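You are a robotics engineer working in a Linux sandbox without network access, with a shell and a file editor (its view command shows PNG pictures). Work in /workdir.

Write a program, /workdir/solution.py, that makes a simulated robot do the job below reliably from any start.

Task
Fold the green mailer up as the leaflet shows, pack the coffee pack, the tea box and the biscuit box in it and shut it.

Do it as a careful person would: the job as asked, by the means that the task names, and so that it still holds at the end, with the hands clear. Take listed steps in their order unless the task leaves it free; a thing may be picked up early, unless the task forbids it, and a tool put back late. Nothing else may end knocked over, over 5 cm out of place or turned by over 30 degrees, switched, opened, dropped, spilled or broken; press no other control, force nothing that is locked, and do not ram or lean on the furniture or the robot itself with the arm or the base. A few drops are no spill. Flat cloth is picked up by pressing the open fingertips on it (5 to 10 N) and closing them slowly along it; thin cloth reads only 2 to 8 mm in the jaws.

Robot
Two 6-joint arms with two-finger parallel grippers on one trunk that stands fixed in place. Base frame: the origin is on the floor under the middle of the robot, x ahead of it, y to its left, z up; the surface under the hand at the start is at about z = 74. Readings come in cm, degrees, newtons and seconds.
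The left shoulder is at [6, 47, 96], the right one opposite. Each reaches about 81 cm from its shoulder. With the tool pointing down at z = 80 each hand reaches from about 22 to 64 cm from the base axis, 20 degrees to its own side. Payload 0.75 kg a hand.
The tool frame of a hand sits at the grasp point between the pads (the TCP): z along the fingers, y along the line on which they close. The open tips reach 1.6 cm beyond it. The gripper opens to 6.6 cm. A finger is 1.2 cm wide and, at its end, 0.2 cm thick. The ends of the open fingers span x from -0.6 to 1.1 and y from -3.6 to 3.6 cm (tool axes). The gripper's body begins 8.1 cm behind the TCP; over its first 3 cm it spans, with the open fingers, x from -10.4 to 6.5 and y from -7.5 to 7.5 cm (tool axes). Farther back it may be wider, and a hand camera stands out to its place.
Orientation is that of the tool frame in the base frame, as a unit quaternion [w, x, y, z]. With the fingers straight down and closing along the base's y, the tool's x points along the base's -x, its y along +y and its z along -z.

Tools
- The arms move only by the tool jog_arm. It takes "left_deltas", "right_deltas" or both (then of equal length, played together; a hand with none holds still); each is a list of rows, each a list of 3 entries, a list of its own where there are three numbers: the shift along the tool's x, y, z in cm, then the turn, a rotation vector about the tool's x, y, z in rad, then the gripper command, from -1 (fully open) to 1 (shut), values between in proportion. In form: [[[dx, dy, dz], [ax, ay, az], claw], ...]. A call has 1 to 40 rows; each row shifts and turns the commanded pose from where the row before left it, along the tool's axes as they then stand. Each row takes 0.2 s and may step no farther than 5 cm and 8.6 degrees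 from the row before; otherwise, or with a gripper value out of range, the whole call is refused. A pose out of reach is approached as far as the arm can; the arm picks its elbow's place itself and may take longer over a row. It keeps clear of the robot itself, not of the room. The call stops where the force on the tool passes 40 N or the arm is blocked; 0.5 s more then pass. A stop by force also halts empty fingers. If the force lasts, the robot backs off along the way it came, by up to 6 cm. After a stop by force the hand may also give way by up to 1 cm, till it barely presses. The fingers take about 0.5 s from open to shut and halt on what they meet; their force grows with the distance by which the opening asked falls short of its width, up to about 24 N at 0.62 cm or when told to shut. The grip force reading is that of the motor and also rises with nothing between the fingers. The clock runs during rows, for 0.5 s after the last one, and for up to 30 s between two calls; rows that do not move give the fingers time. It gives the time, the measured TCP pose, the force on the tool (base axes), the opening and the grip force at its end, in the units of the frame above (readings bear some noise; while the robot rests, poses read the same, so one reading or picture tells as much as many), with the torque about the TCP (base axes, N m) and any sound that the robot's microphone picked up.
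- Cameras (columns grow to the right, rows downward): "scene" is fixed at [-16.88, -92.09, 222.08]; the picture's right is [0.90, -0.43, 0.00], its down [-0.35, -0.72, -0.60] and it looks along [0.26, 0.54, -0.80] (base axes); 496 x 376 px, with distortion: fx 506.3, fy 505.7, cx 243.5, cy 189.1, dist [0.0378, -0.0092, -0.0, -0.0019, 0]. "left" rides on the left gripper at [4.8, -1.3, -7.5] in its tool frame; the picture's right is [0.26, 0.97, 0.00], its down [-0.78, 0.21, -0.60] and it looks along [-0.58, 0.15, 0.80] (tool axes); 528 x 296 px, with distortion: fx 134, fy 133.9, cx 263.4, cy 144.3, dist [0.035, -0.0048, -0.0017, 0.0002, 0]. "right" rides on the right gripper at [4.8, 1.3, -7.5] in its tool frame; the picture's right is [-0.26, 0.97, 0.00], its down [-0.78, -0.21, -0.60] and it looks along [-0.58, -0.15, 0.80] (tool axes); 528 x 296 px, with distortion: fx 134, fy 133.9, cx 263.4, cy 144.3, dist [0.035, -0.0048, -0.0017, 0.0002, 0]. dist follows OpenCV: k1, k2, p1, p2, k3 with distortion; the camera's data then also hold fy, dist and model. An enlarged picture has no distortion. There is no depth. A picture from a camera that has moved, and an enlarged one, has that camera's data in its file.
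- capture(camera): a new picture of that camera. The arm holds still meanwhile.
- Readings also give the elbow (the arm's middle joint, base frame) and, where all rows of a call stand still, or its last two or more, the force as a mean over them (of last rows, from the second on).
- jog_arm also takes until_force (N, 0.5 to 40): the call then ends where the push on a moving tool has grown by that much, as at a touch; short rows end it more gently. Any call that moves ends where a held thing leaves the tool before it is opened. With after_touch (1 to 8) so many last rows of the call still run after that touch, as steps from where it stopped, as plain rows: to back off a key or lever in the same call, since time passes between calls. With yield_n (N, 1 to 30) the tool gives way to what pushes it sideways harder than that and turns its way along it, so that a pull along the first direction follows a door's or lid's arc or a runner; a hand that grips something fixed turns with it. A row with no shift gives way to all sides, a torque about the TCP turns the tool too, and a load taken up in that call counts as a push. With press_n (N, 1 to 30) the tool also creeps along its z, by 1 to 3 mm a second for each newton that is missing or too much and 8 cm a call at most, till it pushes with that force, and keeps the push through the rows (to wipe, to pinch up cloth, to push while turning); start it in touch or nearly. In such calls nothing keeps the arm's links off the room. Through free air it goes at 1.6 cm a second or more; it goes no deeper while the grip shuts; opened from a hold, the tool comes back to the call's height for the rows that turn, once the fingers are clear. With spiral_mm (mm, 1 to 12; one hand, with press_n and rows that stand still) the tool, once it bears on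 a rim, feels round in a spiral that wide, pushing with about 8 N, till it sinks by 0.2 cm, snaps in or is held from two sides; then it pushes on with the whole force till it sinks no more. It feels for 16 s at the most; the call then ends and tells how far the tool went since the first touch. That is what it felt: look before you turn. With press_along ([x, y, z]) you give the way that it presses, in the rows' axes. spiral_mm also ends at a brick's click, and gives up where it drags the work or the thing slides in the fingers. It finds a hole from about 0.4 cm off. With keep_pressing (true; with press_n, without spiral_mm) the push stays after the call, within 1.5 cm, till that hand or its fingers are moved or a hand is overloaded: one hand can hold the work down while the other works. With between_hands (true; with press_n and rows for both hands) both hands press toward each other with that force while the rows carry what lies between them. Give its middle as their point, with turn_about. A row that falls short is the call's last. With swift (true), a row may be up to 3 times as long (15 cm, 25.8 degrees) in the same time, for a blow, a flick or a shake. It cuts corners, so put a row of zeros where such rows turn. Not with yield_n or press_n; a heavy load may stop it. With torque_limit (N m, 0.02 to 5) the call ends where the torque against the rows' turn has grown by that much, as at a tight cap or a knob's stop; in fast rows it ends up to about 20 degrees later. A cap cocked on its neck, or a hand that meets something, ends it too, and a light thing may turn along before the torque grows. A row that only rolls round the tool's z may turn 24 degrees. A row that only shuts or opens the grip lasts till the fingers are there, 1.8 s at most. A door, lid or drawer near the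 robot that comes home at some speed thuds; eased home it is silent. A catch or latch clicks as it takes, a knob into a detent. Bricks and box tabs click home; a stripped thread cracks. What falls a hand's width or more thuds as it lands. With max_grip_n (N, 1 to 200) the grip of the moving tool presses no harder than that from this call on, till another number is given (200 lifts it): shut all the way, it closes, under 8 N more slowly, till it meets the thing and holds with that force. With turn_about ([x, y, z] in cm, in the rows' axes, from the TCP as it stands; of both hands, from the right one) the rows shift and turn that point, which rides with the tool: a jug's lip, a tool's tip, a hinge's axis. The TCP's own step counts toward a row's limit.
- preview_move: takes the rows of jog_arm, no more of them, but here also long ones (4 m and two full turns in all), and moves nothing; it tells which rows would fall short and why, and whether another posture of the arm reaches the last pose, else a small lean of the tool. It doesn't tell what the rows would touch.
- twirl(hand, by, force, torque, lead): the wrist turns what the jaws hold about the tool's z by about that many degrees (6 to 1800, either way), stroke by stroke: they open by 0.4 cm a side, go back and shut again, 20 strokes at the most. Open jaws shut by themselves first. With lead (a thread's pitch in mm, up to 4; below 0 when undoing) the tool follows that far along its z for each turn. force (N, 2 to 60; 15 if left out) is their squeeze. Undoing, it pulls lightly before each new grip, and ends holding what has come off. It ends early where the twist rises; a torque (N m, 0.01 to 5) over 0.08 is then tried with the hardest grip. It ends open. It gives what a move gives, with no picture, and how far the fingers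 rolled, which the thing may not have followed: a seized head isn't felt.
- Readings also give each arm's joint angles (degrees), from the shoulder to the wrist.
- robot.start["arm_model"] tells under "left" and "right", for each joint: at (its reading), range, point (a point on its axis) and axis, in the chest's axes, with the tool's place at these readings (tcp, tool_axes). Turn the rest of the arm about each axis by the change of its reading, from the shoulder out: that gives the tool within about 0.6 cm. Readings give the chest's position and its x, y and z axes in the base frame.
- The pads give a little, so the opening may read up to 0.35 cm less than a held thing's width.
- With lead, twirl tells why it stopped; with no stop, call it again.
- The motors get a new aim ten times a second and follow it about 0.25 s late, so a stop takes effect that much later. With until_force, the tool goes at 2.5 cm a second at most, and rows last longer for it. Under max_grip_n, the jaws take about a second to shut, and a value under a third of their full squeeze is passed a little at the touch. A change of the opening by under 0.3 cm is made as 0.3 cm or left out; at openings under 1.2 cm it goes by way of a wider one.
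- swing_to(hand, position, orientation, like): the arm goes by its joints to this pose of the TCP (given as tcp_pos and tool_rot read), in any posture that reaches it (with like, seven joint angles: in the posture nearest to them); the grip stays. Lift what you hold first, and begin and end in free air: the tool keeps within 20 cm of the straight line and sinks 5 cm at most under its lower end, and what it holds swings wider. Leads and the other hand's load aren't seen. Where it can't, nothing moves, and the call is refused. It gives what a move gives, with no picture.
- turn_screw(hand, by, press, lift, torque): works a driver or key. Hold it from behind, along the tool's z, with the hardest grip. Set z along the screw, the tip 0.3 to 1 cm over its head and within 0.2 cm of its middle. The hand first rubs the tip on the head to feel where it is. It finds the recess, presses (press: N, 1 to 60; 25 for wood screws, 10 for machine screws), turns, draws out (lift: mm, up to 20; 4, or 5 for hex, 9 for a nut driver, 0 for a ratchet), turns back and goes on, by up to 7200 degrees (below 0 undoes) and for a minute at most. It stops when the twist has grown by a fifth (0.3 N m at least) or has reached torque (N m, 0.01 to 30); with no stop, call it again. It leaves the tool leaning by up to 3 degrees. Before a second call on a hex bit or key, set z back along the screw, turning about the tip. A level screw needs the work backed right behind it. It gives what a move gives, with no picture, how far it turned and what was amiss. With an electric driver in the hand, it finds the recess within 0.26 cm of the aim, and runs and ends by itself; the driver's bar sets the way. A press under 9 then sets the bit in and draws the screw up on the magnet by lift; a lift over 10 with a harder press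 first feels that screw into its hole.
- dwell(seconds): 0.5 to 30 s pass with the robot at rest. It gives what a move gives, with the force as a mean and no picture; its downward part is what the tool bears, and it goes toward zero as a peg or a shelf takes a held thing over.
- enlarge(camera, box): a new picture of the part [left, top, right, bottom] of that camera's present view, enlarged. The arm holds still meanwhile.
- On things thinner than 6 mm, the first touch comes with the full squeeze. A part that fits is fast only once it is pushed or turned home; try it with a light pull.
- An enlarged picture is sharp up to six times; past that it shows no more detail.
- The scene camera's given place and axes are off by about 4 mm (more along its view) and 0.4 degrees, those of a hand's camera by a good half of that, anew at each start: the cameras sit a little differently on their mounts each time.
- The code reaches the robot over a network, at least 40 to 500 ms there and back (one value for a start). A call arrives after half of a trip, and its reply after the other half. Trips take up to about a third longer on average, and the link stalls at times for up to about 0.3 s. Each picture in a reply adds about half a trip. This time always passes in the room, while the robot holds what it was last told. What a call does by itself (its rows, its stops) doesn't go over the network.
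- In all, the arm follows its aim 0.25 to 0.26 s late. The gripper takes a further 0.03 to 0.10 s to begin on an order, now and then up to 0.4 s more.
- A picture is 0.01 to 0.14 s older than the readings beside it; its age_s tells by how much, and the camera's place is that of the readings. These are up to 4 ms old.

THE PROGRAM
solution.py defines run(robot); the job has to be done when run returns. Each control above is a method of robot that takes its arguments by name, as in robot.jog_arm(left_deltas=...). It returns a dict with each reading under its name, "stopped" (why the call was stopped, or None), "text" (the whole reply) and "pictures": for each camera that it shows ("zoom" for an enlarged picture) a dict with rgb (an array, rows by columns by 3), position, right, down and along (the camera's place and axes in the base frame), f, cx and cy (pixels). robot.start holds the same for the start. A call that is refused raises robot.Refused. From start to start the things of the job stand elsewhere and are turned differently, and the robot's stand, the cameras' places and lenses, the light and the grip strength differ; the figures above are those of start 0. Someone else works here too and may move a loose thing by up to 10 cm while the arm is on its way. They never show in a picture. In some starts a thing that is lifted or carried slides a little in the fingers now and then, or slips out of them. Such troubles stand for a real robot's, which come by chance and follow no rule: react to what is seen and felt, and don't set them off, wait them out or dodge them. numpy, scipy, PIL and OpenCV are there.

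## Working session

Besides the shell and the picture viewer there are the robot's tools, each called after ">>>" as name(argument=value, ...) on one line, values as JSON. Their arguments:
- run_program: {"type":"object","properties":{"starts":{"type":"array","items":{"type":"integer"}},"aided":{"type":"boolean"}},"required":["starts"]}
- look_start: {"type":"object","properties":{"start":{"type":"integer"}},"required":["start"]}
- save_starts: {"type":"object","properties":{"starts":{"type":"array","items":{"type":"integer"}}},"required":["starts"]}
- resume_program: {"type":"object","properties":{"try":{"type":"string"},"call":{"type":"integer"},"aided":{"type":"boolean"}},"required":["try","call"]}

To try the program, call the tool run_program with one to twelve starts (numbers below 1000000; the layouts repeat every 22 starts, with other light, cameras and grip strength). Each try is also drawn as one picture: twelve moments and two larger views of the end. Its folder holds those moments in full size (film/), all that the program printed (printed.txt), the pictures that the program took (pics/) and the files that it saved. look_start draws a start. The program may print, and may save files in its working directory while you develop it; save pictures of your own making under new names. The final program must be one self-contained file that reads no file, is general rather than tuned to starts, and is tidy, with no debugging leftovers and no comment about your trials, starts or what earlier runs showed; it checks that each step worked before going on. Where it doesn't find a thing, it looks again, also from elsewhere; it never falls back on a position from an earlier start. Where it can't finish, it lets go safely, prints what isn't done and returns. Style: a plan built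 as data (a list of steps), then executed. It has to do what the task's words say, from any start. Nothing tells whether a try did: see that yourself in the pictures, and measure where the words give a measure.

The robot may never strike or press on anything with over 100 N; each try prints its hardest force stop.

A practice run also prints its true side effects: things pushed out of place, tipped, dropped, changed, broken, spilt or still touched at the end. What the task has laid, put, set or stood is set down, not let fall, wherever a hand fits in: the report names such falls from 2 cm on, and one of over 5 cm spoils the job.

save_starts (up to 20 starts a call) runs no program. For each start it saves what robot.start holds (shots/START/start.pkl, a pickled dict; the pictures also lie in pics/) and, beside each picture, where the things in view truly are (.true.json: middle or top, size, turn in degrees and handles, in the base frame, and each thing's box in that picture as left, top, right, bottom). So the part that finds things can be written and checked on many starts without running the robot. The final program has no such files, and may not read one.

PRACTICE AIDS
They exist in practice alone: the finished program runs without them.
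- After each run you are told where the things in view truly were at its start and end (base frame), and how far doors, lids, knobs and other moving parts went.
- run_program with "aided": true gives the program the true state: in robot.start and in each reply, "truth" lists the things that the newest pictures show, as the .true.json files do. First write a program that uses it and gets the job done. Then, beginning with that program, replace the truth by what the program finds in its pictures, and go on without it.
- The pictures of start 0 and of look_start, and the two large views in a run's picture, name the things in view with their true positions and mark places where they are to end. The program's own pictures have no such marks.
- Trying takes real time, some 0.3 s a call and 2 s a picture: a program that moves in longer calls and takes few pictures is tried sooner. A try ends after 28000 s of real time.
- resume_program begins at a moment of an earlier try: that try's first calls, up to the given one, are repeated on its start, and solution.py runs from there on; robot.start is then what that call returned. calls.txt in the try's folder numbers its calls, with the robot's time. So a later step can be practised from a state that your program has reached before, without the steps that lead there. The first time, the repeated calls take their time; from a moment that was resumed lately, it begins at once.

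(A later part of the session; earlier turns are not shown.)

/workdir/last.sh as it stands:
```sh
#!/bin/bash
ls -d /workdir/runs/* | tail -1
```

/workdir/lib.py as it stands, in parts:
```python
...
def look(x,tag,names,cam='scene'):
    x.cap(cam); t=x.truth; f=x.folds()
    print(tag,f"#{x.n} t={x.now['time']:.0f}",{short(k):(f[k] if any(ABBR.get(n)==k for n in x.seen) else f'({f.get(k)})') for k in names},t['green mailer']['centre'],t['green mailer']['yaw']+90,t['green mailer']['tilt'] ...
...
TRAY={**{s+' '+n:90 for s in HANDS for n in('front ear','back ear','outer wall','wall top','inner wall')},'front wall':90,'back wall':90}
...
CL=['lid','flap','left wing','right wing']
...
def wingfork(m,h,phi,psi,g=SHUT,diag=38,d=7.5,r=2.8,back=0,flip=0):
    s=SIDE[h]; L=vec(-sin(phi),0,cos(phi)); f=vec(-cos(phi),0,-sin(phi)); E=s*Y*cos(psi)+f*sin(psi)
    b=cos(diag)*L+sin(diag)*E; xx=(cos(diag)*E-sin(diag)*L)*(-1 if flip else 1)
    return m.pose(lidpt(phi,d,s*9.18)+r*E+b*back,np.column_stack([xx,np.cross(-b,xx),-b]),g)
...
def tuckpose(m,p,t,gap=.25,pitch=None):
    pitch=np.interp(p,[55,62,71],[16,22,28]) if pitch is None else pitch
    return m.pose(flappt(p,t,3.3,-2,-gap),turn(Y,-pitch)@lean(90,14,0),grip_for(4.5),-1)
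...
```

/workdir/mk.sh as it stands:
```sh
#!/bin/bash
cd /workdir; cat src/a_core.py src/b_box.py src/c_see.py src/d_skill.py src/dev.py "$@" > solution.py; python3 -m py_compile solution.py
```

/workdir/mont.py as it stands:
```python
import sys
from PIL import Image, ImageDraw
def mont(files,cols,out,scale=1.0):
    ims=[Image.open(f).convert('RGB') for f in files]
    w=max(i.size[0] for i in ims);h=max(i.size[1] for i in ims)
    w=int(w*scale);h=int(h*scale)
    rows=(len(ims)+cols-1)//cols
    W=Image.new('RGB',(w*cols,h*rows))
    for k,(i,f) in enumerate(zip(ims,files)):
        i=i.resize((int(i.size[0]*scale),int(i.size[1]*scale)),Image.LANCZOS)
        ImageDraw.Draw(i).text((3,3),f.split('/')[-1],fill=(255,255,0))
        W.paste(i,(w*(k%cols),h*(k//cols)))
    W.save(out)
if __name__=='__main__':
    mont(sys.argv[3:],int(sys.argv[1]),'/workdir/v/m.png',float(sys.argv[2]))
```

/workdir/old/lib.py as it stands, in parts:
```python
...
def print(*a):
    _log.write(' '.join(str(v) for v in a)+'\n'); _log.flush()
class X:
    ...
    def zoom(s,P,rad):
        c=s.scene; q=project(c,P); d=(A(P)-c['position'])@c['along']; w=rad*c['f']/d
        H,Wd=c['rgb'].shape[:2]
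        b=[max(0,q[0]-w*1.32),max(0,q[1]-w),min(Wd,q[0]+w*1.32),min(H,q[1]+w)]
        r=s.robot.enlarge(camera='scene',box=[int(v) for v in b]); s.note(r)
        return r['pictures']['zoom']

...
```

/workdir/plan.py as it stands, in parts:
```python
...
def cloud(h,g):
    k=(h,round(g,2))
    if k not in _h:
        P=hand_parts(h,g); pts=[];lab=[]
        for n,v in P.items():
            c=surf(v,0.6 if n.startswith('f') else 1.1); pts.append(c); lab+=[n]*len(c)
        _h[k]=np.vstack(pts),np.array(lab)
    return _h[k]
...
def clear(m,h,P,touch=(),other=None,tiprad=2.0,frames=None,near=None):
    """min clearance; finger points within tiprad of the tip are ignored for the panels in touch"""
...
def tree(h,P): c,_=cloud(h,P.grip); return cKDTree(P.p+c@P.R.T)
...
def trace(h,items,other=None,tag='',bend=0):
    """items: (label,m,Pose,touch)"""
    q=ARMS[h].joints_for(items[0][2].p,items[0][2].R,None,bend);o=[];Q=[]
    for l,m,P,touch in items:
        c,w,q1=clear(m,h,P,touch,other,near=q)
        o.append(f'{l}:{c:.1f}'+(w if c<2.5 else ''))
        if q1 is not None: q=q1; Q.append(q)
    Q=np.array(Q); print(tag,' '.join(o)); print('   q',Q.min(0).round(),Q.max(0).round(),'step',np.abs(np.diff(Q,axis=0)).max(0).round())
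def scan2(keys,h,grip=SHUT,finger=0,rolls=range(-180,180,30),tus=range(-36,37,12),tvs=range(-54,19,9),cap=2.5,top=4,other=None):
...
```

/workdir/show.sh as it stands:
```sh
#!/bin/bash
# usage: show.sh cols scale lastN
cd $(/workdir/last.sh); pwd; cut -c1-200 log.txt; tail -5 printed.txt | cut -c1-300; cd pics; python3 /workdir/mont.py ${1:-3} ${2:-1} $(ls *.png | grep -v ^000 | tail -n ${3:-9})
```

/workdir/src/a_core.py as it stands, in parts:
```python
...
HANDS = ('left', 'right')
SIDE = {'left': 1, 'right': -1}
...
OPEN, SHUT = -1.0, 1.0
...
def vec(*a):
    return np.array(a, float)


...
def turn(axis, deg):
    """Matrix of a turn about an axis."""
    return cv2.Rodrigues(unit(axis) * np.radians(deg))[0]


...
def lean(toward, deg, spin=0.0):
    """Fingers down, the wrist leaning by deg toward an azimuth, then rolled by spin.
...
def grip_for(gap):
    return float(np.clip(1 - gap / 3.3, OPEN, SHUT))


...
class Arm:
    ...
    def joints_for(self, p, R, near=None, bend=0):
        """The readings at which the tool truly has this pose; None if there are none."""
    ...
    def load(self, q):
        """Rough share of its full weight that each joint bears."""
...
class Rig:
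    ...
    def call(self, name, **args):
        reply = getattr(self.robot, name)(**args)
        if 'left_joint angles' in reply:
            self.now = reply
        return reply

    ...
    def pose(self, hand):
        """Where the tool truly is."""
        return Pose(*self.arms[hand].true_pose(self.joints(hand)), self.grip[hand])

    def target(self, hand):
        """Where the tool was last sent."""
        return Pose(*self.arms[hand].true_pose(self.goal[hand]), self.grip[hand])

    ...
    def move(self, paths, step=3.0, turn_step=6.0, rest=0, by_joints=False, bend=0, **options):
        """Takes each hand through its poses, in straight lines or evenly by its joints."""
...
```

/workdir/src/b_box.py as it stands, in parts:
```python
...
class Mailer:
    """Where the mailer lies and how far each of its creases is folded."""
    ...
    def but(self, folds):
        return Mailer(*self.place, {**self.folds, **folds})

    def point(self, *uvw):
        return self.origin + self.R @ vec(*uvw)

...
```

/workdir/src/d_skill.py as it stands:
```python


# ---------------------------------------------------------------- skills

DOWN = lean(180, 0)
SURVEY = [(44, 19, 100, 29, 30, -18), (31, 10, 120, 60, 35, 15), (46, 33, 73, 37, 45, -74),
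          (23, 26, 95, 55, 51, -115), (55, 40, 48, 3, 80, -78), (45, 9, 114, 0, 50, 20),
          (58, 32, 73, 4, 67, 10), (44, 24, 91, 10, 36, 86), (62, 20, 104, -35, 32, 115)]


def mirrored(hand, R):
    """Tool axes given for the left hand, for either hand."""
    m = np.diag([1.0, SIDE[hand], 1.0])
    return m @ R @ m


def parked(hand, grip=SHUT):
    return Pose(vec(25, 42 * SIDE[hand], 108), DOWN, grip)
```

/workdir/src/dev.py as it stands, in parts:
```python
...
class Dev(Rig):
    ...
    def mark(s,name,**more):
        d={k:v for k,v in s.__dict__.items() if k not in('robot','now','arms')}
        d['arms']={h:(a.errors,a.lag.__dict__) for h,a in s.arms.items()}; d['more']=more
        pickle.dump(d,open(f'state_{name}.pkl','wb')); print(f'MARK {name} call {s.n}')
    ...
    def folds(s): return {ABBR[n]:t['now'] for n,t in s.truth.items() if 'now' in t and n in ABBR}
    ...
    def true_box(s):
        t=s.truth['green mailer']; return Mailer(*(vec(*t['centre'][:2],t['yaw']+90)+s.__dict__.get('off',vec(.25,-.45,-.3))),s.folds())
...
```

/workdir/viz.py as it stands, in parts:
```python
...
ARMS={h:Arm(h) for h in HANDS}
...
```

View /workdir/start0/pics/000_scene.png

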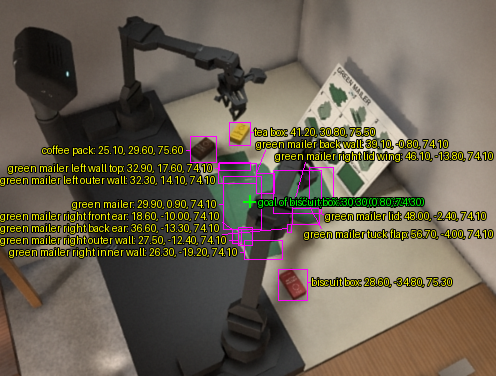

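```bash
cd /workdir; cat >> lib.py <<'EOF'
def closepath(m,diag=50,end=28,to=(43.5,0,0)):
    p=m.folds['lid']; K=[]
    mm=lambda t:Mailer(*(m.place+(vec(*to)-m.place)*t),m.folds)
    K+=[('fwd',mm(0),f,-5) for f in (p,0,20,40,55)]
    K+=[('back',mm(0),f,0) for f in (40,20,8)]
    K+=[('fold',mm(t),8,w) for t,w in ((.2,15),(.4,30),(.6,45),(.8,60),(1,75),(1,91))]
    K+=[('down',mm(1),f,91) for f in (15,22,end)]
    return K
def close(x,m,diag=50,end=28):
    p=m.folds['lid']; w0={h:m.folds[h+' wing']*.5 for h in HANDS}
    G=lambda mm,h,f,w,g=SHUT,back=0,F=0:wingfork(mm,h,f,w,g,diag,d=6.8,r=3,back=back)._replace(push=-F*Z)
    x.move({h:G(m,h,p,w0[h],OPEN,7) for h in HANDS},by_joints=True,bend=-1)
    x.move({h:G(m,h,p,w0[h],OPEN) for h in HANDS},step=2,rest=1)
    x.move({h:G(m,h,p,w0[h],grip_for(1.3)) for h in HANDS},rest=3)
    x.move({h:G(m,h,p,w0[h]) for h in HANDS},rest=4,max_grip_n=12); look(x,'grip',CL)
    K=closepath(m,diag,end)
    for name,F in (('fwd',4),('back',2),('fold',1),('down',2)):
        x.move({h:[G(mm,h,f,w,F=F) for n,mm,f,w in K if n==name] for h in HANDS},rest=1); look(x,name,CL)
        if name=='fwd': x.call('dwell',seconds=6)
        if name=='fold': x.mark('folded',m=K[-1][1].place)
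    m=K[-1][1]; x.zoom(m.point(0,0,8),16); x.call('dwell',seconds=6)
    x.move({h:G(m,h,end,91) for h in HANDS})
    x.move({h:G(m,h,end,91,grip_for(1.2)) for h in HANDS},rest=3,max_grip_n=200); look(x,'open',CL)
    x.move({h:G(m,h,end,91,grip_for(1.2),4.5) for h in HANDS},step=1,rest=1); look(x,'out',CL)
    x.move({h:(lambda P:P._replace(p=P.p+vec(2,6*SIDE[h],4)))(x.target(h)) for h in HANDS},step=2,rest=1); look(x,'free',CL)
    return m
EOF
cat > t1.py <<'EOF'
exec(open('/workdir/plan.py').read())
m=Mailer(40.14,.29,0,{**TRAY,'flap':54,'lid':-23})
for diag in (46,50,53):
  for h in HANDS:
    K=closepath(m,diag)
    it=[(f'{n[:2]}{f:.0f}/{w}',mm.but({'lid':f,'left wing':w,'right wing':w}),wingfork(mm,h,f,w,SHUT,diag,d=6.8,r=3),[h+' wing']) for n,mm,f,w in K]
    mm=it[-1][1]; it.append(('out',mm,wingfork(mm,h,28,91,grip_for(1.2),diag,d=6.8,r=3,back=4.5),[h+' wing']))
    trace(h,it,tag=f'{diag} {h}',bend=-1)
  a=tree('left',wingfork(mm,'left',28,91,SHUT,diag,d=6.8,r=3)); P=wingfork(mm,'right',28,91,SHUT,diag,d=6.8,r=3)
  print('hh',a.query(P.p+cloud('right',1)[0]@P.R.T)[0].min())
EOF
python3 t1.py
```

```text
46 left fw-23/-5:3.3 fw0/-5:3.3 fw20/-5:3.3 fw40/-5:3.3 fw55/-5:3.3 ba40/0:3.3 ba20/0:3.3 ba8/0:3.3 fo8/15:3.3 fo8/30:2.4singular fo8/45:1.5singular fo8/60:2.8 fo8/75:2.2fing--FLAP fo8/91:1.8fing--FLAP do15/91:1.8fing--FLAP do22/91:1.8fing--FLAP do28/91:1.8fing--FLAP out:3.1
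   q [  21.   19.   65. -127.  -79.  -67.] [ 72.  48. 132. 107.  -9.  99.] step [ 7. 16. 26. 86. 24. 70.]
46 right fw-23/-5:3.3 fw0/-5:3.3 fw20/-5:3.3 fw40/-5:3.3 fw55/-5:3.3 ba40/0:3.3 ba20/0:3.3 ba8/0:3.3 fo8/15:3.3 fo8/30:2.3singular fo8/45:1.5singular fo8/60:2.8 fo8/75:2.2fing+-FLAP fo8/91:1.8fing+-FLAP do15/91:1.8fing+-FLAP do22/91:1.8fing+-FLAP do28/91:1.8fing+-FLAP out:3.1
   q [  21.   20.   64. -127.  -79.  -67.] [ 72.  48. 131. 107.  -9. 100.] step [ 7. 16. 26. 88. 24. 72.]
hh 2.919984849962054
50 left fw-23/-5:3.4 fw0/-5:3.4 fw20/-5:3.4 fw40/-5:3.4 fw55/-5:3.4 ba40/0:3.4 ba20/0:3.4 ba8/0:3.4 fo8/15:3.4 fo8/30:3.2 fo8/45:2.6 fo8/60:3.3 fo8/75:2.7 fo8/91:2.2fing--FLAP do15/91:2.2fing--FLAP do22/91:2.2fing--FLAP do28/91:2.0wrist-plate out:1.4wrist-plate
   q [  20.   20.   68. -122.  -78.  -61.] [ 72.  47. 131. 100. -16.  96.] step [ 7. 15. 24. 61. 22. 57.]
50 right fw-23/-5:3.4 fw0/-5:3.4 fw20/-5:3.4 fw40/-5:3.4 fw55/-5:3.4 ba40/0:3.4 ba20/0:3.4 ba8/0:3.4 fo8/15:3.4 fo8/30:3.1 fo8/45:2.6 fo8/60:3.3 fo8/75:2.7 fo8/91:2.2fing+-FLAP do15/91:2.2fing+-FLAP do22/91:2.2fing+-FLAP do28/91:2.0wrist-plate out:1.4wrist-plate
   q [  21.   20.   67. -122.  -77.  -61.] [ 72.  48. 130. 100. -16.  96.] step [ 7. 15. 24. 62. 22. 58.]
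hh 2.903482132561738
53 left fw-23/-5:3.4 fw0/-5:3.4 fw20/-5:3.4 fw40/-5:3.4 fw55/-5:3.4 ba40/0:3.4 ba20/0:3.4 ba8/0:3.4 fo8/15:3.4 fo8/30:3.4 fo8/45:3.4 fo8/60:3.5 fo8/75:3.1 fo8/91:2.6 do15/91:2.6 do22/91:2.6 do28/91:1.1wrist-plate out:0.1wrist-plate
   q [  19.   21.   70. -119.  -77.  -57.] [ 72.  47. 131.  96. -21.  93.] step [ 8. 15. 23. 51. 20. 51.]
53 right fw-23/-5:3.4 fw0/-5:3.4 fw20/-5:3.4 fw40/-5:3.4 fw55/-5:3.4 ba40/0:3.4 ba20/0:3.4 ba8/0:3.4 fo8/15:3.4 fo8/30:3.4 fo8/45:3.4 fo8/60:3.5 fo8/75:3.1 fo8/91:2.6 do15/91:2.6 do22/91:2.6 do28/91:1.1wrist-plate out:0.1wrist-plate
   q [  20.   21.   70. -119.  -77.  -57.] [ 72.  48. 130.  96. -21.  93.] step [ 8. 15. 23. 51. 20. 52.]
hh 2.892233094706363
```

```bash
cd /workdir; sed -i "s/if n==name\] for h in HANDS},rest=1); look(x,name,CL)/if n==name] for h in HANDS},rest=1,turn_step=2.5 if name=='fold' else 6); look(x,name,CL)/" lib.py
cat > e.py <<'EOF'
def main(x):
    m=Mailer(*x.load('/workdir/runs/050_start5/state_flap.pkl')['m']); m=m.but(x.folds())
    m=close(x,m,50)
    x.move({h:parked(h) for h in HANDS},by_joints=True); x.zoom(m.point(0,0,8),20); look(x,'closed',CL)
    m=x.true_box(); x.mark('wings',m=m.place)
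EOF
./mk.sh lib.py e.py
```

```text
(no output)
```

>>> resume_program(try="050_start5", call=364, aided=true)

```text
start 5: the program ran to its end; ended at 883 s after 27 calls; force stops 0; side effects: welcome is still touched; welcome right dust is still touched; picture: runs/052_start5/film.png
truly, at the start (base frame, cm): green mailer middle [28.8, 5.4, 74.1], turned -80.0 degrees; coffee pack middle [33.4, 35.1, 75.6], turned -163.0 degrees; green mailer inside top [29.2, 5.5, 74.3], turned -80.0 degrees; tea box middle [45.6, 30.5, 75.5], turned -164.0 degrees; biscuit box middle [27.5, -37.1, 75.3], turned -123.0 degrees; green mailer right outer wall middle [31.1, -7.9, 74.1], turned to 0.0 degrees (shut 90.0, open 0.0); green mailer right back ear middle [40.0, -5.6, 74.1], turned to 0.0 degrees (shut 90.0, open 0.0); green mailer right wall top middle [31.7, -11.3, 74.1], turned to 0.0 degrees (shut 90.0, open 0.0); green mailer right inner wall middle [32.3, -14.7, 74.1], turned to 0.0 degrees (shut 90.0, open 0.0); green mailer right front ear middle [22.0, -8.7, 74.1], turned to -0.0 degrees (shut 90.0, open 0.0); green mailer back wall middle [38.0, 7.0, 74.1], turned to -0.0 degrees (shut 90.0, open 0.0); green mailer right lid wing middle [49.1, -2.8, 74.1], turned to 0.0 degrees (shut 90.0, open 0.0); green mailer front wall middle [19.7, 3.9, 74.1], turned to 0.0 degrees (shut 90.0, open 0.0); green mailer left back ear middle [35.7, 19.5, 74.1], turned to 0.0 degrees (shut 90.0, open 0.0); green mailer lid middle [47.0, 8.5, 74.1], turned to -0.0 degrees (shut 90.0, open 0.0); green mailer left inner wall middle [25.4, 25.5, 74.1], turned to 0.0 degrees (shut 90.0, open 0.0)
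truly, at the end (base frame, cm): coffee pack middle [19.8, -37.5, 85.2], turned -37.0 degrees; green mailer inside top [17.3, -38.6, 86.6], turned 143.0 degrees; tea box middle [21.8, -38.8, 80.7], turned -37.0 degrees; biscuit box middle [17.3, -36.8, 89.6], turned 143.0 degrees; green mailer right lid wing middle [22.5, -41.7, 103.6], turned to -19.8 degrees (shut 90.0, open 0.0); green mailer right wall top middle [18.7, -35.3, 97.8], turned to 92.2 degrees (shut 90.0, open 0.0); green mailer lid middle [27.2, -44.5, 93.5], turned to 2.2 degrees (shut 90.0, open 0.0); green mailer tuck flap middle [34.4, -42.4, 96.2], turned to 53.5 degrees (shut 90.0, open 0.0); green mailer right outer wall middle [15.8, -35.1, 96.7], turned to 89.6 degrees (shut 90.0, open 0.0); green mailer right inner wall middle [16.1, -35.3, 96.1], turned to 87.1 degrees (shut 90.0, open 0.0); green mailer right front ear middle [16.4, -31.9, 95.5], turned to 89.5 degrees (shut 90.0, open 0.0); green mailer back wall middle [19.0, -44.2, 89.5], turned to 88.7 degrees (shut 90.0, open 0.0); green mailer front wall middle [21.0, -32.4, 86.2], turned to 89.5 degrees (shut 90.0, open 0.0); green mailer left lid wing middle [32.0, -46.3, 83.8], turned to 45.2 degrees (shut 90.0, open 0.0); green mailer left wall top middle [26.9, -41.5, 80.6], turned to 91.3 degrees (shut 90.0, open 0.0); green mailer left inner wall middle [24.0, -41.3, 79.5], turned to 89.2 degrees (shut 90.0, open 0.0)
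truly, parts that move: green mailer right outer wall turns from 90 (shut) to 0 (open) degrees: 0 at the start, 0 to 89.6 on the way, 89.6 at the end; green mailer right back ear turns from 90 (shut) to 0 (open) degrees: 0 at the start, 0 to 0 on the way, 0 at the end; green mailer right wall top turns from 90 (shut) to 0 (open) degrees: 0 at the start, 0 to 92.4 on the way, 92.2 at the end; green mailer right inner wall turns from 90 (shut) to 0 (open) degrees: 0 at the start, 0 to 89.4 on the way, 87.1 at the end; green mailer right front ear turns from 90 (shut) to 0 (open) degrees: -0 at the start, -0 to 89.5 on the way, 89.5 at the end; green mailer back wall turns from 90 (shut) to 0 (open) degrees: -0 at the start, -0 to 89.5 on the way, 88.7 at the end; green mailer right lid wing turns from 90 (shut) to 0 (open) degrees: 0 at the start, -20.5 to 88.1 on the way, -19.8 at the end; green mailer front wall turns from 90 (shut) to 0 (open) degrees: 0 at the start, 0 to 89.5 on the way, 89.5 at the end
```

```bash
cd /workdir; ./show.sh 3 1 12 | sed "s/'//g"
```

```text
/workdir/runs/052_start5
grip #369 t=835 {LID: -25.3, FLAP: 53.9, LW: 0.2, RW: 7.9} [39.8, 0.4, 74.1] 0.0 0
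fwd #371 t=840 {LID: 53.2, FLAP: 53.9, LW: -5.1, RW: -4.0} [39.6, 0.5, 74.1] 1.0 0
back #374 t=850 {LID: 9.0, FLAP: 53.9, LW: -0.6, RW: 1.4} [39.7, 0.5, 74.2] 1.0 0
fold #377 t=860 {LID: 9.3, FLAP: 53.8, LW: 90.6, RW: 87.4} [43.1, 0.7, 74.3] -1.0 1
MARK folded call 377
down #379 t=863 {LID: 28.2, FLAP: 53.8, LW: 91.1, RW: 88.0} [43.2, 0.8, 74.3] -1.0 1
open #384 t=872 {LID: 26.2, FLAP: 53.8, LW: 86.1, RW: 80.8} [43.2, 0.7, 74.1] -1.0 0
out #386 t=874 {LID: 19.2, FLAP: 53.8, LW: 84.1, RW: 80.6} [38.6, 0.5, 74.1] 0.0 0
free #388 t=876 {LID: -0.8, FLAP: 53.6, LW: 45.2, RW: 53.2} [39.1, -2.6, 74.1] -8.0 0
closed #391 t=882 {LID: 2.2, FLAP: 53.5, LW: 45.2, RW: -19.8} [17.2, -38.2, 86.5] 233.0 64
MARK wings call 391
```

View /workdir/v/m.png

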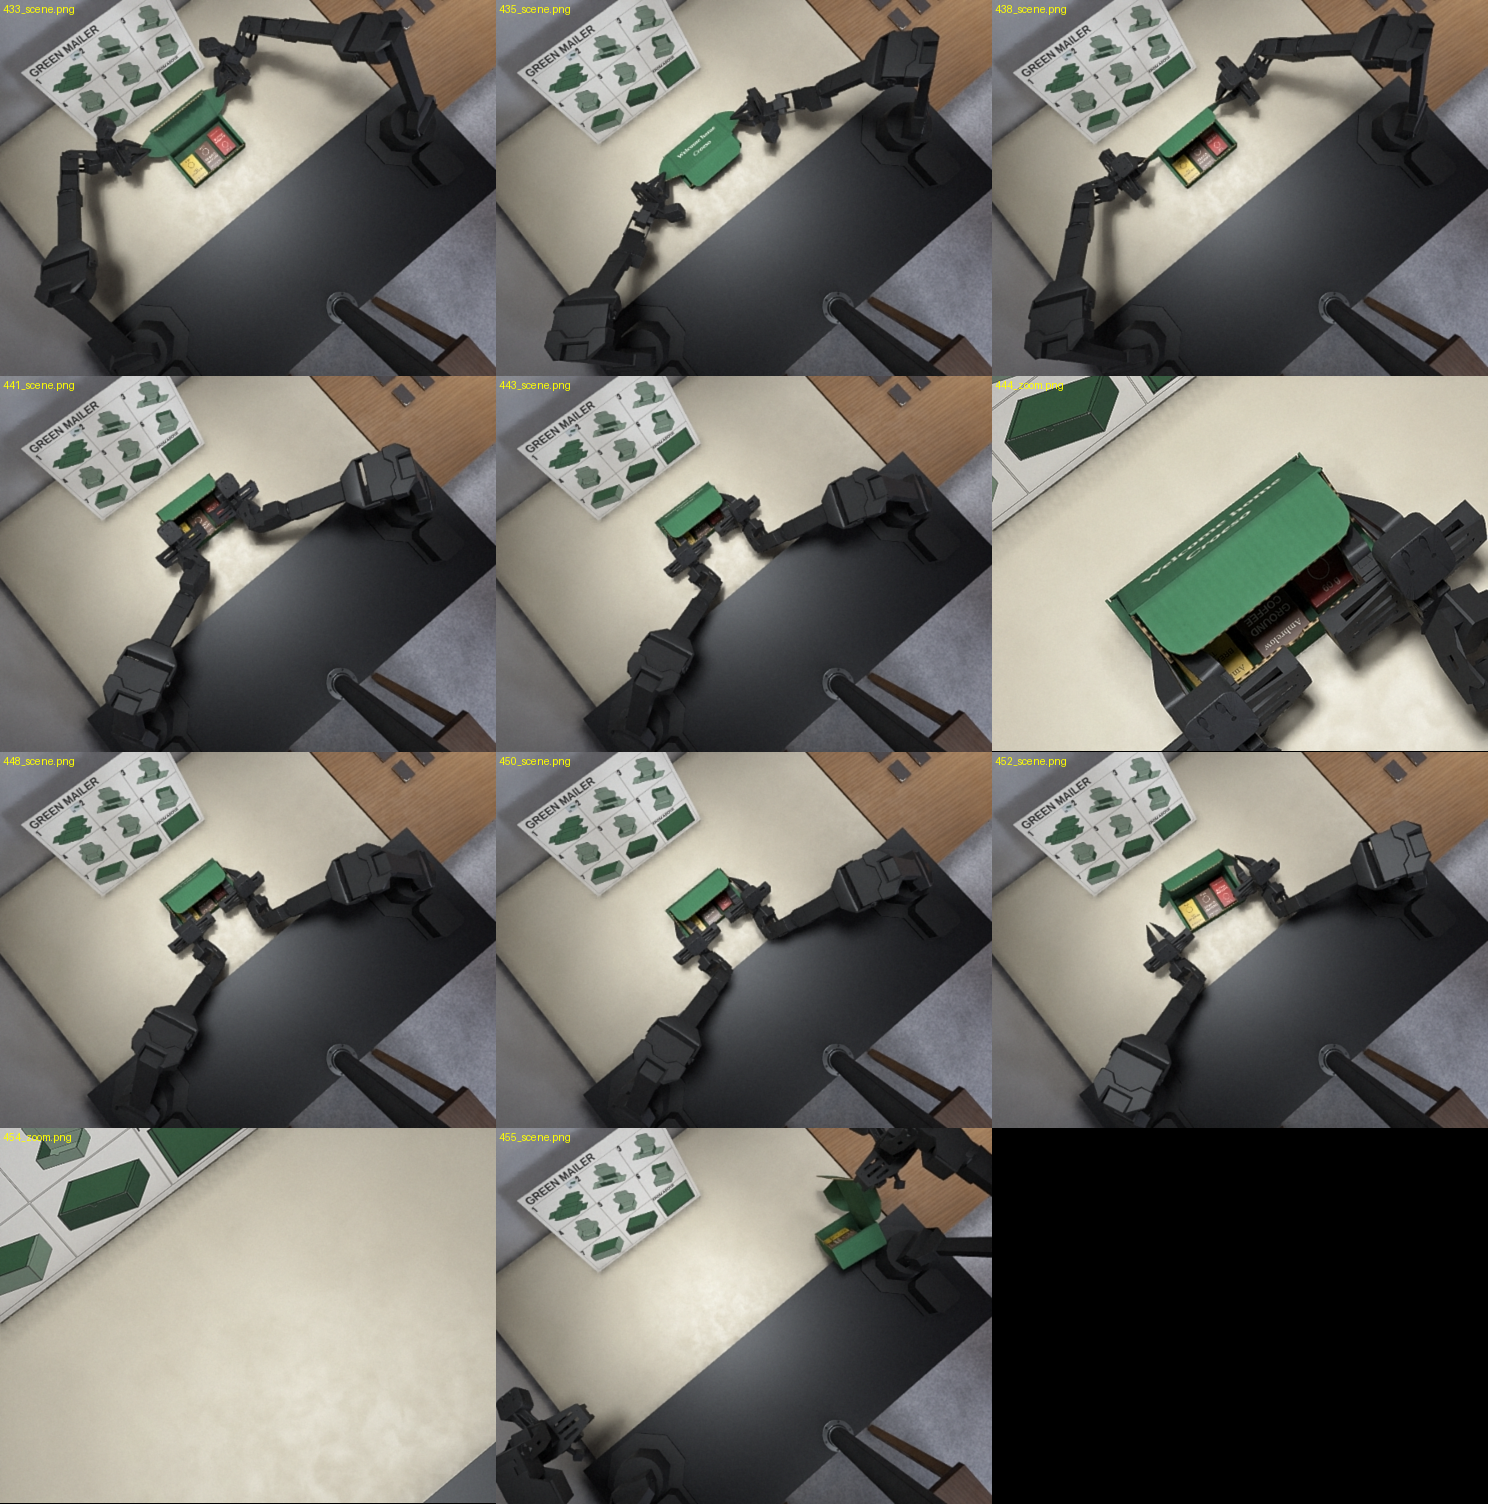

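```bash
cd /workdir; cat >> lib.py <<'EOF'
def closepath(m,end=38,to=(50,0,0)):
    p=m.folds['lid']; K=[]
    mm=lambda t:Mailer(*(m.place+(vec(*to)-m.place)*t),m.folds)
    K+=[('fwd',mm(0),f,-5) for f in (p,0,20,40,55,70)]
    K+=[('back',mm(t),f,0) for t,f in ((.1,50),(.2,30),(.3,8))]
    K+=[('fold',mm(t),8,w) for t,w in ((.4,15),(.5,30),(.6,45),(.7,60),(.8,75),(.9,92))]
    K+=[('down',mm(1),f,92) for f in (15,22,30,end)]
    return K
def close(x,m,diag=49,end=39):
    p=m.folds['lid']; w0={h:m.folds[h+' wing']*.5 for h in HANDS}
    G=lambda mm,h,f,w,g=SHUT,back=0,F=0:wingfork(mm,h,f,w,g,diag,d=7.5,r=3.2,back=back)._replace(push=-F*Z)
    x.move({h:G(m,h,p,w0[h],OPEN,7) for h in HANDS},by_joints=True,bend=-1)
    x.move({h:G(m,h,p,w0[h],OPEN) for h in HANDS},step=2,rest=1)
    x.move({h:G(m,h,p,w0[h],grip_for(1.3)) for h in HANDS},rest=3)
    x.move({h:G(m,h,p,w0[h]) for h in HANDS},rest=4,max_grip_n=12); look(x,'grip',CL)
    K=closepath(m,end)
    for name,F in (('fwd',4),('back',2),('fold',1),('down',2)):
        x.move({h:[G(mm,h,f,w,F=F) for n,mm,f,w in K if n==name] for h in HANDS},rest=1,turn_step=2.5 if name=='fold' else 6); look(x,name,CL)
        if name=='fwd': x.call('dwell',seconds=10)
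    m=K[-1][1]; x.zoom(m.point(0,0,8),16); x.call('dwell',seconds=4)
    x.move({h:G(m,h,end,90) for h in HANDS})
    x.mark('down',m=m.place); g=grip_for(2.2)
    x.move({h:G(m,h,end,90,g) for h in HANDS},rest=6,max_grip_n=200); look(x,'open',CL)
    x.move({h:G(m,h,end,90,g,5.3) for h in HANDS},step=1,rest=1); look(x,'out',CL)
    x.move({h:[(lambda P:P._replace(p=P.p+vec(*d)))(x.target(h)) for d in ((0,6*SIDE[h],0),(2,12*SIDE[h],8))] for h in HANDS},step=2,rest=1); look(x,'free',CL)
    return m
EOF
cat > t1.py <<'EOF'
exec(open('/workdir/plan.py').read())
m=Mailer(40.14,.29,0,{**TRAY,'flap':54,'lid':-23})
for diag in (49,):
  for h in HANDS[:1]:
    K=closepath(m,39)
    it=[(f'{n[:2]}{f:.0f}/{w}',mm.but({'lid':f,'left wing':w,'right wing':w}),wingfork(mm,h,f,w,SHUT,diag,d=7.5,r=3.2),[h+' wing']) for n,mm,f,w in K]
    mm=it[-1][1]; 
    for b in (0,2.5,5.3): it.append(('out',mm,wingfork(mm,h,39,90,grip_for(2.2),diag,d=7.5,r=3.2,back=b),[h+' wing']))
    P=it[-1][2]
    for d in ((0,3,0),(0,6,0),(2,12,8)): it.append(('side',mm,P._replace(p=P.p+d),[]))
    trace(h,it,tag=f'{diag} {h}',bend=-1)
EOF
python3 t1.py
```

```text
49 left fw-23/-5:3.6 fw0/-5:3.6 fw20/-5:3.6 fw40/-5:3.6 fw55/-5:3.6 fw70/-5:3.6 ba50/0:3.6 ba30/0:3.6 ba8/0:3.6 fo8/15:3.6 fo8/30:3.0 fo8/45:1.7singular fo8/60:3.0 fo8/75:2.4fing--FLAP fo8/92:1.7fing--FLAP do15/92:1.7fing--FLAP do22/92:1.7fing--FLAP do30/92:1.7fing--FLAP do39/92:1.4fing+-LOW out:1.5fing+-LOW out:2.0fing+-LOW out:0.3wrist-plate side:0.3wrist-plate side:0.3wrist-plate side:5.3
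   q [  20.   19.   66. -124.  -79.  -75.] [ 67.  51. 136. 104. -10.  97.] step [ 8. 18. 26. 67. 23. 58.]
```

```bash
cd /workdir; sed -i "s/def closepath(m,end=38,to=(50,0,0))/def closepath(m,end=38,to=(51.5,0,0))/" lib.py
cat > e.py <<'EOF'
def main(x):
    m=Mailer(*x.load('/workdir/runs/050_start5/state_flap.pkl')['m']); m=m.but(x.folds())
    m=close(x,m)
    x.move({h:parked(h) for h in HANDS},by_joints=True); x.zoom(m.point(0,0,8),20); look(x,'closed',CL)
    m=x.true_box(); x.mark('wings',m=m.place)
EOF
./mk.sh lib.py e.py; tail -25 lib.py | head -3
```

```text
    p=m.folds['lid']; K=[]
    mm=lambda t:Mailer(*(m.place+(vec(*to)-m.place)*t),m.folds)
    K+=[('fwd',mm(0),f,-5) for f in (p,0,20,40,55,70)]
```

>>> resume_program(try="050_start5", call=364, aided=true)

```text
start 5: the program ran to its end; ended at 888 s after 28 calls; force stops 0; side effects: none; picture: runs/053_start5/film.png
truly, at the start (base frame, cm): green mailer middle [28.8, 5.4, 74.1], turned -80.0 degrees; coffee pack middle [33.4, 35.1, 75.6], turned -163.0 degrees; green mailer inside top [29.2, 5.5, 74.3], turned -80.0 degrees; tea box middle [45.6, 30.5, 75.5], turned -164.0 degrees; biscuit box middle [27.5, -37.1, 75.3], turned -123.0 degrees; green mailer right outer wall middle [31.1, -7.9, 74.1], turned to 0.0 degrees (shut 90.0, open 0.0); green mailer right back ear middle [40.0, -5.6, 74.1], turned to 0.0 degrees (shut 90.0, open 0.0); green mailer right wall top middle [31.7, -11.3, 74.1], turned to 0.0 degrees (shut 90.0, open 0.0); green mailer right inner wall middle [32.3, -14.7, 74.1], turned to 0.0 degrees (shut 90.0, open 0.0); green mailer right front ear middle [22.0, -8.7, 74.1], turned to -0.0 degrees (shut 90.0, open 0.0); green mailer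 back wall middle [38.0, 7.0, 74.1], turned to -0.0 degrees (shut 90.0, open 0.0); green mailer right lid wing middle [49.1, -2.8, 74.1], turned to 0.0 degrees (shut 90.0, open 0.0); green mailer front wall middle [19.7, 3.9, 74.1], turned to 0.0 degrees (shut 90.0, open 0.0); green mailer left back ear middle [35.7, 19.5, 74.1], turned to 0.0 degrees (shut 90.0, open 0.0); green mailer lid middle [47.0, 8.5, 74.1], turned to -0.0 degrees (shut 90.0, open 0.0); green mailer left inner wall middle [25.4, 25.5, 74.1], turned to 0.0 degrees (shut 90.0, open 0.0)
truly, at the end (base frame, cm): green mailer middle [51.3, 0.7, 74.1], turned -91.0 degrees; coffee pack middle [49.8, 1.2, 75.9], turned 90.0 degrees; green mailer inside top [51.7, 0.7, 74.3], turned -91.0 degrees; tea box middle [49.7, 7.4, 75.8], turned 90.0 degrees; biscuit box middle [51.1, -5.1, 75.6], turned -91.0 degrees
truly, parts that move: green mailer right outer wall turns from 90 (shut) to 0 (open) degrees: 0 at the start, 0 to 89.6 on the way, 89.6 at the end; green mailer right back ear turns from 90 (shut) to 0 (open) degrees: 0 at the start, 0 to 0 on the way, 0 at the end; green mailer right wall top turns from 90 (shut) to 0 (open) degrees: 0 at the start, 0 to 96 on the way, 94.9 at the end; green mailer right inner wall turns from 90 (shut) to 0 (open) degrees: 0 at the start, 0 to 89.4 on the way, 84.5 at the end; green mailer right front ear turns from 90 (shut) to 0 (open) degrees: -0 at the start, -0 to 89.5 on the way, 89.5 at the end; green mailer back wall turns from 90 (shut) to 0 (open) degrees: -0 at the start, -0 to 89.7 on the way, 89.7 at the end; green mailer right lid wing turns from 90 (shut) to 0 (open) degrees: 0 at the start, -8.2 to 89.3 on the way, 86.2 at the end; green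 mailer front wall turns from 90 (shut) to 0 (open) degrees: 0 at the start, 0 to 89.5 on the way, 89.5 at the end
```

```bash
cd /workdir; ./show.sh 3 1 6 | sed "s/'//g"
```

```text
/workdir/runs/053_start5
grip #370 t=836 {LID: -25.4, FLAP: 53.9, LW: -0.2, RW: 8.4} [39.8, 0.4, 74.1] 0.0 0
fwd #372 t=841 {LID: 67.8, FLAP: 53.9, LW: -8.0, RW: -7.9} [39.8, 0.4, 74.2] 1.0 0
back #375 t=855 {LID: 9.8, FLAP: 53.8, LW: -0.4, RW: 0.5} [43.1, 0.3, 74.2] 0.0 1
fold #378 t=866 {LID: 9.3, FLAP: 53.8, LW: 91.8, RW: 87.7} [50.0, 0.8, 74.2] -2.0 0
down #380 t=869 {LID: 38.7, FLAP: 53.8, LW: 91.6, RW: 88.7} [51.2, 0.7, 74.2] -1.0 1
MARK down call 383
open #385 t=877 {LID: 36.9, FLAP: 53.8, LW: 86.2, RW: 86.2} [51.3, 0.7, 74.1] -1.0 0
out #387 t=879 {LID: 36.9, FLAP: 53.8, LW: 86.2, RW: 86.2} [51.3, 0.7, 74.1] -1.0 0
free #389 t=882 {LID: 36.9, FLAP: 53.8, LW: 86.2, RW: 86.2} [51.3, 0.7, 74.1] -1.0 0
closed #392 t=888 {LID: (36.9), FLAP: (53.8), LW: (86.2), RW: (86.2)} [51.3, 0.7, 74.1] -1.0 0
MARK wings call 392
```

View /workdir/v/m.png

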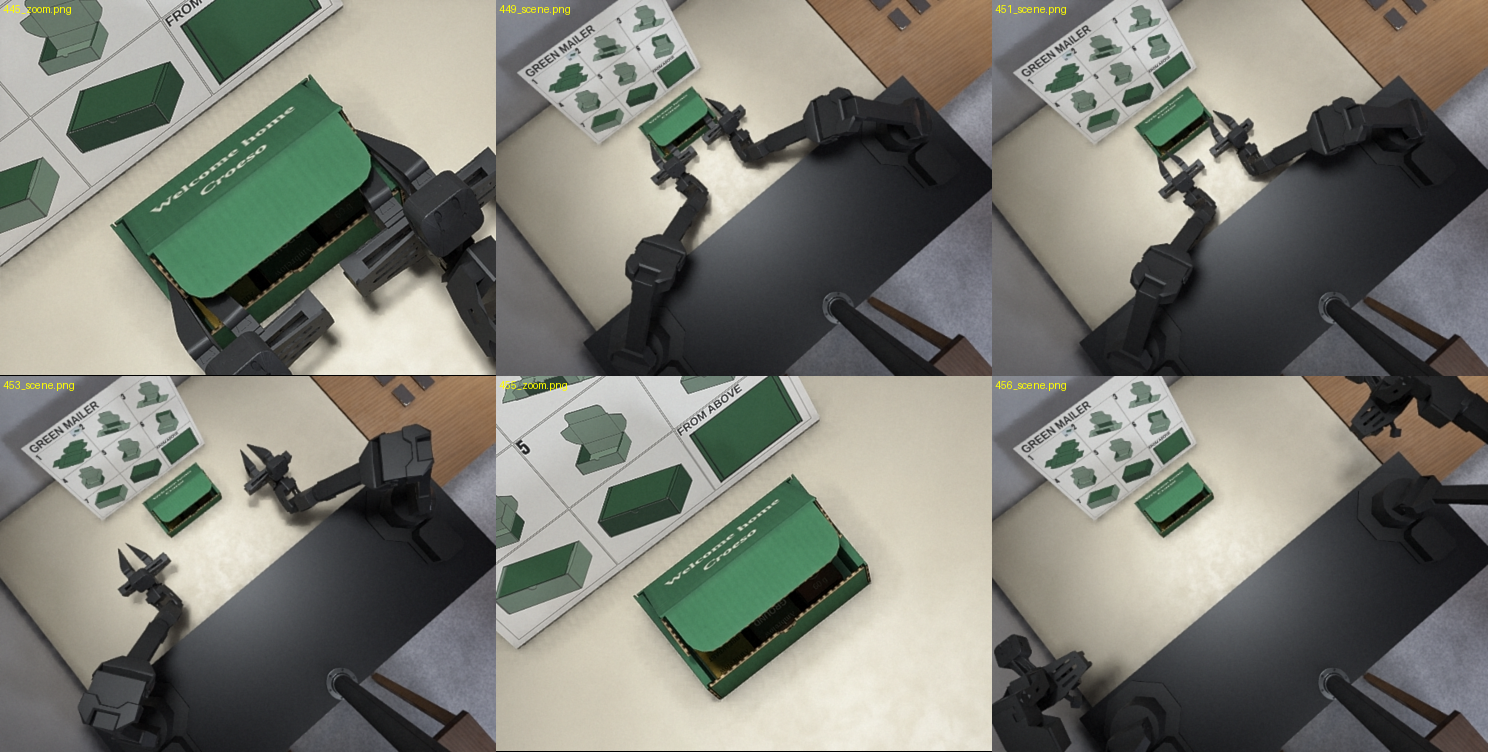

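```bash
cd /workdir; cat > t1.py <<'EOF'
exec(open('/workdir/plan.py').read())
m=Mailer(51.5,0,0,{**TRAY,'flap':54,'lid':37,'left wing':87,'right wing':87})
S=[(37,54),(41,75),(50,100),(56,110),(61,111),(66,111),(71,108)]
for v in (-2,):
    it=[(f'{p}/{t}',m.but({'lid':p,'flap':t}),tuckpose(m,p,t),['flap']) for p,t in S]
    trace('left',it,tag='tuck')
for v in (-2,-5,-8):
  keys=[(m.but({'lid':p,'flap':t}),(6.7,v,4.5),['back wall']) for p,t in (S[0],S[-1])]
  print(v); scan2(keys,'right',tus=range(-24,37,12),tvs=range(-63,-20,9),top=3,other=tree('left',tuckpose(m,71,108)))
EOF
python3 t1.py
```

```text
tuck 37/54:2.6 41/75:1.8fing+-LID 50/100:1.3fing+-LID 56/110:1.1fing+-LID 61/111:1.1fing+-LID 66/111:1.0fing+-LID 71/108:0.9fing+-LID
   q [ 49.  49.  30. -19.  42. -42.] [ 54.  55.  62.  -3.  74. -28.] step [1. 3. 8. 6. 7. 5.]
-2
139.2 (-12, -27, -90)-0.1fing--LID (-12, -27, -90)-0.1fing--LID
139.7 (-24, -36, 0)-0.1fing+-LID (-24, -36, 0)-0.1fing--LID
139.8 (-12, -45, -120)-0.1rail-RW (-12, -45, -120)-0.1fing+-LID
-5
139.0 (0, -45, 90)-0.1fing+-RW (0, -45, 90)-0.1fing+-LID
139.1 (-24, -27, -60)-0.1rail-RW (-24, -27, -60)-0.1fing--LID
139.2 (-12, -27, -90)-0.1fing--LID (-12, -27, -90)-0.1fing--LID
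-8
137.4 (0, -36, 90)-0.1fing+-LID (0, -36, 90)-0.1fing+-RIW
138.2 (-12, -45, 0)-0.1fing+-RW (-12, -45, 0)-0.1fing--RIW
138.2 (0, -54, -90)-0.1fing--ROW (0, -45, -90)-0.1fing--RW
```

```bash
cd /workdir; cat > t1.py <<'EOF'
exec(open('/workdir/plan.py').read())
S=[(37,54),(41,75),(50,100),(56,110),(61,111),(66,111),(71,108)]
for pl in ((36,-3,0),(38,-4,0),(37,-3,-15)):
  m=Mailer(*pl,{**TRAY,'flap':54,'lid':37,'left wing':87,'right wing':87}); print(pl)
  for tu,tv in ((20,-15),(20,-25),(25,-25),(25,-35)):
    R=turn(Y,tu)@lean(-90,-tv,90)
    for sp in (0,180):
      P=m.pose((6.5,-1,3.4),R@turn(Z,sp),grip_for(5))
      print('  ',tu,tv,sp,[ (round(c,1),w) for p,t in (S[0],S[3],S[-1]) for c,w,q in [clear(m.but({'lid':p,'flap':t}),'right',P,['back wall'],tree('left',tuckpose(m,p,t)))]],ARMS['right'].joints_for(P.p,P.R))
  it=[(f'{p}/{t}',m.but({'lid':p,'flap':t}),tuckpose(m,p,t),['flap']) for p,t in S]
  trace('left',it,tag='tuck')
for h in HANDS[:1]:
  it=[(str(xx),mm,mm.pose((0,10.5,2),lean(90,48,0),OPEN),[h+' outer wall']) for xx,yy in ((52,0),(45,-1),(36,-3),(30,0)) for mm in [Mailer(xx,yy,0,m.folds)]]
  trace(h,it,tag='squeeze')
EOF
python3 t1.py
```

```text
(36, -3, 0)
   20 -15 0 [(np.float64(-0.1), 'fing--LID'), (np.float64(-0.1), 'fing--LID'), (np.float64(-0.1), 'fing--LID')] [40.49 59.95 47.3  24.77 79.07 37.02]
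   20 -15 180 [(np.float64(-1.4), 'd405-other'), (np.float64(-1.3), 'd405-other'), (np.float64(-0.1), 'fing+-LID')] [  40.73   58.97   48.99   24.86   78.33 -143.07]
   20 -25 0 [(np.float64(-0.1), 'fing--LID'), (np.float64(-0.1), 'fing--LID'), (np.float64(-0.1), 'fing--LID')] [37.98 54.52 60.74 34.45 67.81 28.23]
   20 -25 180 [(np.float64(-0.4), 'd405-other'), (np.float64(-1.4), 'd405-other'), (np.float64(-0.1), 'fing+-LID')] [  38.22   53.72   62.06   34.61   67.26 -151.9 ]
   25 -25 0 [(np.float64(-0.1), 'fing--LID'), (np.float64(-0.1), 'fing--LID'), (np.float64(-0.1), 'fing--LID')] [37.   58.17 54.72 36.18 74.22 30.26]
   25 -25 180 [(np.float64(-0.2), 'd405-other'), (np.float64(-0.7), 'd405-other'), (np.float64(-0.1), 'fing+-LID')] [  37.22   57.27   56.19   36.31   73.64 -149.92]
   25 -35 0 [(np.float64(-0.1), 'fing--RW'), (np.float64(-0.1), 'fing--LID'), (np.float64(-0.1), 'fing--LID')] [34.73 54.41 66.1  47.24 65.59 19.89]
   25 -35 180 [(np.float64(-0.1), 'fing+-RW'), (np.float64(-0.1), 'fing+-LID'), (np.float64(-0.1), 'fing+-LID')] [  34.95   53.63   67.34   47.45   65.14 -160.34]
tuck 37/54:2.6 41/75:1.8fing+-LID 50/100:1.3fing+-LID 56/110:1.1fing+-LID 61/111:1.1fing+-LID 66/111:1.0fing+-LID 71/108:0.9fing+-LID
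   q [ 65.  36.  65. -32.  41. -24.] [70. 39. 80. -9. 60. -3.] step [2. 2. 3. 7. 4. 6.]
(38, -4, 0)
   20 -15 0 [(np.float64(-0.1), 'fing--LID'), (np.float64(-0.1), 'fing--LID'), (np.float64(-0.1), 'fing--LID')] [38.47 62.96 41.24 24.3  82.65 36.51]
   20 -15 180 [(np.float64(-1.4), 'd405-other'), (np.float64(-1.3), 'd405-other'), (np.float64(-0.1), 'fing+-LID')] [  38.7    61.8    43.31   24.38   81.73 -143.66]
   20 -25 0 [(np.float64(-0.1), 'fing--LID'), (np.float64(-0.1), 'fing--LID'), (np.float64(-0.1), 'fing--LID')] [35.92 56.85 56.01 33.7  70.85 28.  ]
   20 -25 180 [(np.float64(-0.4), 'd405-other'), (np.float64(-1.4), 'd405-other'), (np.float64(-0.1), 'fing+-LID')] [  36.14   55.97   57.5    33.84   70.23 -152.18]
   25 -25 0 [(np.float64(-0.1), 'fing--LID'), (np.float64(-0.1), 'fing--LID'), (np.float64(-0.1), 'fing--LID')] [34.99 60.93 49.1  35.4  77.63 30.42]
   25 -25 180 [(np.float64(-0.2), 'd405-other'), (np.float64(-0.7), 'd405-other'), (np.float64(-0.1), 'fing+-LID')] [  35.2    59.92   50.81   35.53   76.95 -149.83]
   25 -35 0 [(np.float64(-0.1), 'fing--RW'), (np.float64(-0.1), 'fing--LID'), (np.float64(-0.1), 'fing--LID')] [32.68 56.69 61.35 46.01 68.58 20.5 ]
   25 -35 180 [(np.float64(-0.1), 'fing+-RW'), (np.float64(-0.1), 'fing+-LID'), (np.float64(-0.1), 'fing+-LID')] [  32.89   55.85   62.73   46.21   68.08 -159.78]
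tuck 37/54:2.6 41/75:1.8fing+-LID 50/100:1.3fing+-LID 56/110:1.1fing+-LID 61/111:1.1fing+-LID 66/111:1.0fing+-LID 71/108:0.9fing+-LID
   q [ 63.  40.  57. -30.  43. -26.] [69. 43. 74. -8. 63. -7.] step [2. 1. 4. 6. 4. 6.]
(37, -3, -15)
   20 -15 0 [(np.float64(-0.1), 'fing--LID'), (np.float64(-0.1), 'fing--LID'), (np.float64(-0.1), 'fing--LID')] [38.61 52.25 62.76 27.17 66.74 44.98]
   20 -15 180 [(np.float64(-1.4), 'd405-other'), (np.float64(-1.3), 'd405-other'), (np.float64(-0.1), 'fing+-LID')] [  38.93   51.63   63.71   27.26   66.31 -134.9 ]
   20 -25 0 [(np.float64(-0.1), 'fing--LID'), (np.float64(-0.1), 'fing--LID'), (np.float64(-0.1), 'fing--LID')] [36.67 47.54 74.9  38.12 54.94 34.41]
   20 -25 180 [(np.float64(-0.4), 'd405-other'), (np.float64(-1.4), 'd405-other'), (np.float64(-0.1), 'fing+-LID')] [  37.     46.98   75.74   38.26   54.56 -145.53]
   25 -25 0 [(np.float64(-0.1), 'fing--LID'), (np.float64(-0.1), 'fing--LID'), (np.float64(-0.1), 'fing--LID')] [35.32 50.08 71.23 40.55 60.28 34.7 ]
   25 -25 180 [(np.float64(-0.2), 'd405-other'), (np.float64(-0.7), 'd405-other'), (np.float64(-0.1), 'fing+-LID')] [  35.63   49.47   72.11   40.7    59.91 -145.27]
   25 -35 0 [(np.float64(-0.1), 'fing--RW'), (np.float64(-0.1), 'fing--LID'), (np.float64(-0.1), 'fing--LID')] [33.62 47.03 81.55 54.56 51.65 21.05]
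   25 -35 180 [(np.float64(-0.1), 'fing+-RW'), (np.float64(-0.1), 'fing+-LID'), (np.float64(-0.1), 'fing+-LID')] [  33.94   46.45   82.36   54.79   51.31 -159.01]
tuck 37/54:2.6 41/75:1.8fing+-LID 50/100:1.3fing+-LID 56/110:1.1fing+-LID 61/111:1.1fing+-LID 66/111:1.0fing+-LID 71/108:0.9fing+-LID
   q [ 62.  34.  68. -24.  31. -44.] [ 67.  37.  87.  -2.  57. -24.] step [1. 2. 5. 8. 6. 8.]
squeeze 52:0.9fing--LFE 45:0.9fing--LFE 36:0.9fing--LFE 30:0.9fing--LFE
   q [  24.   31.   78.   65.   36. -153.] [  41.   52.  127.  110.   49. -111.] step [ 9.  8. 18. 19.  7. 16.]
```

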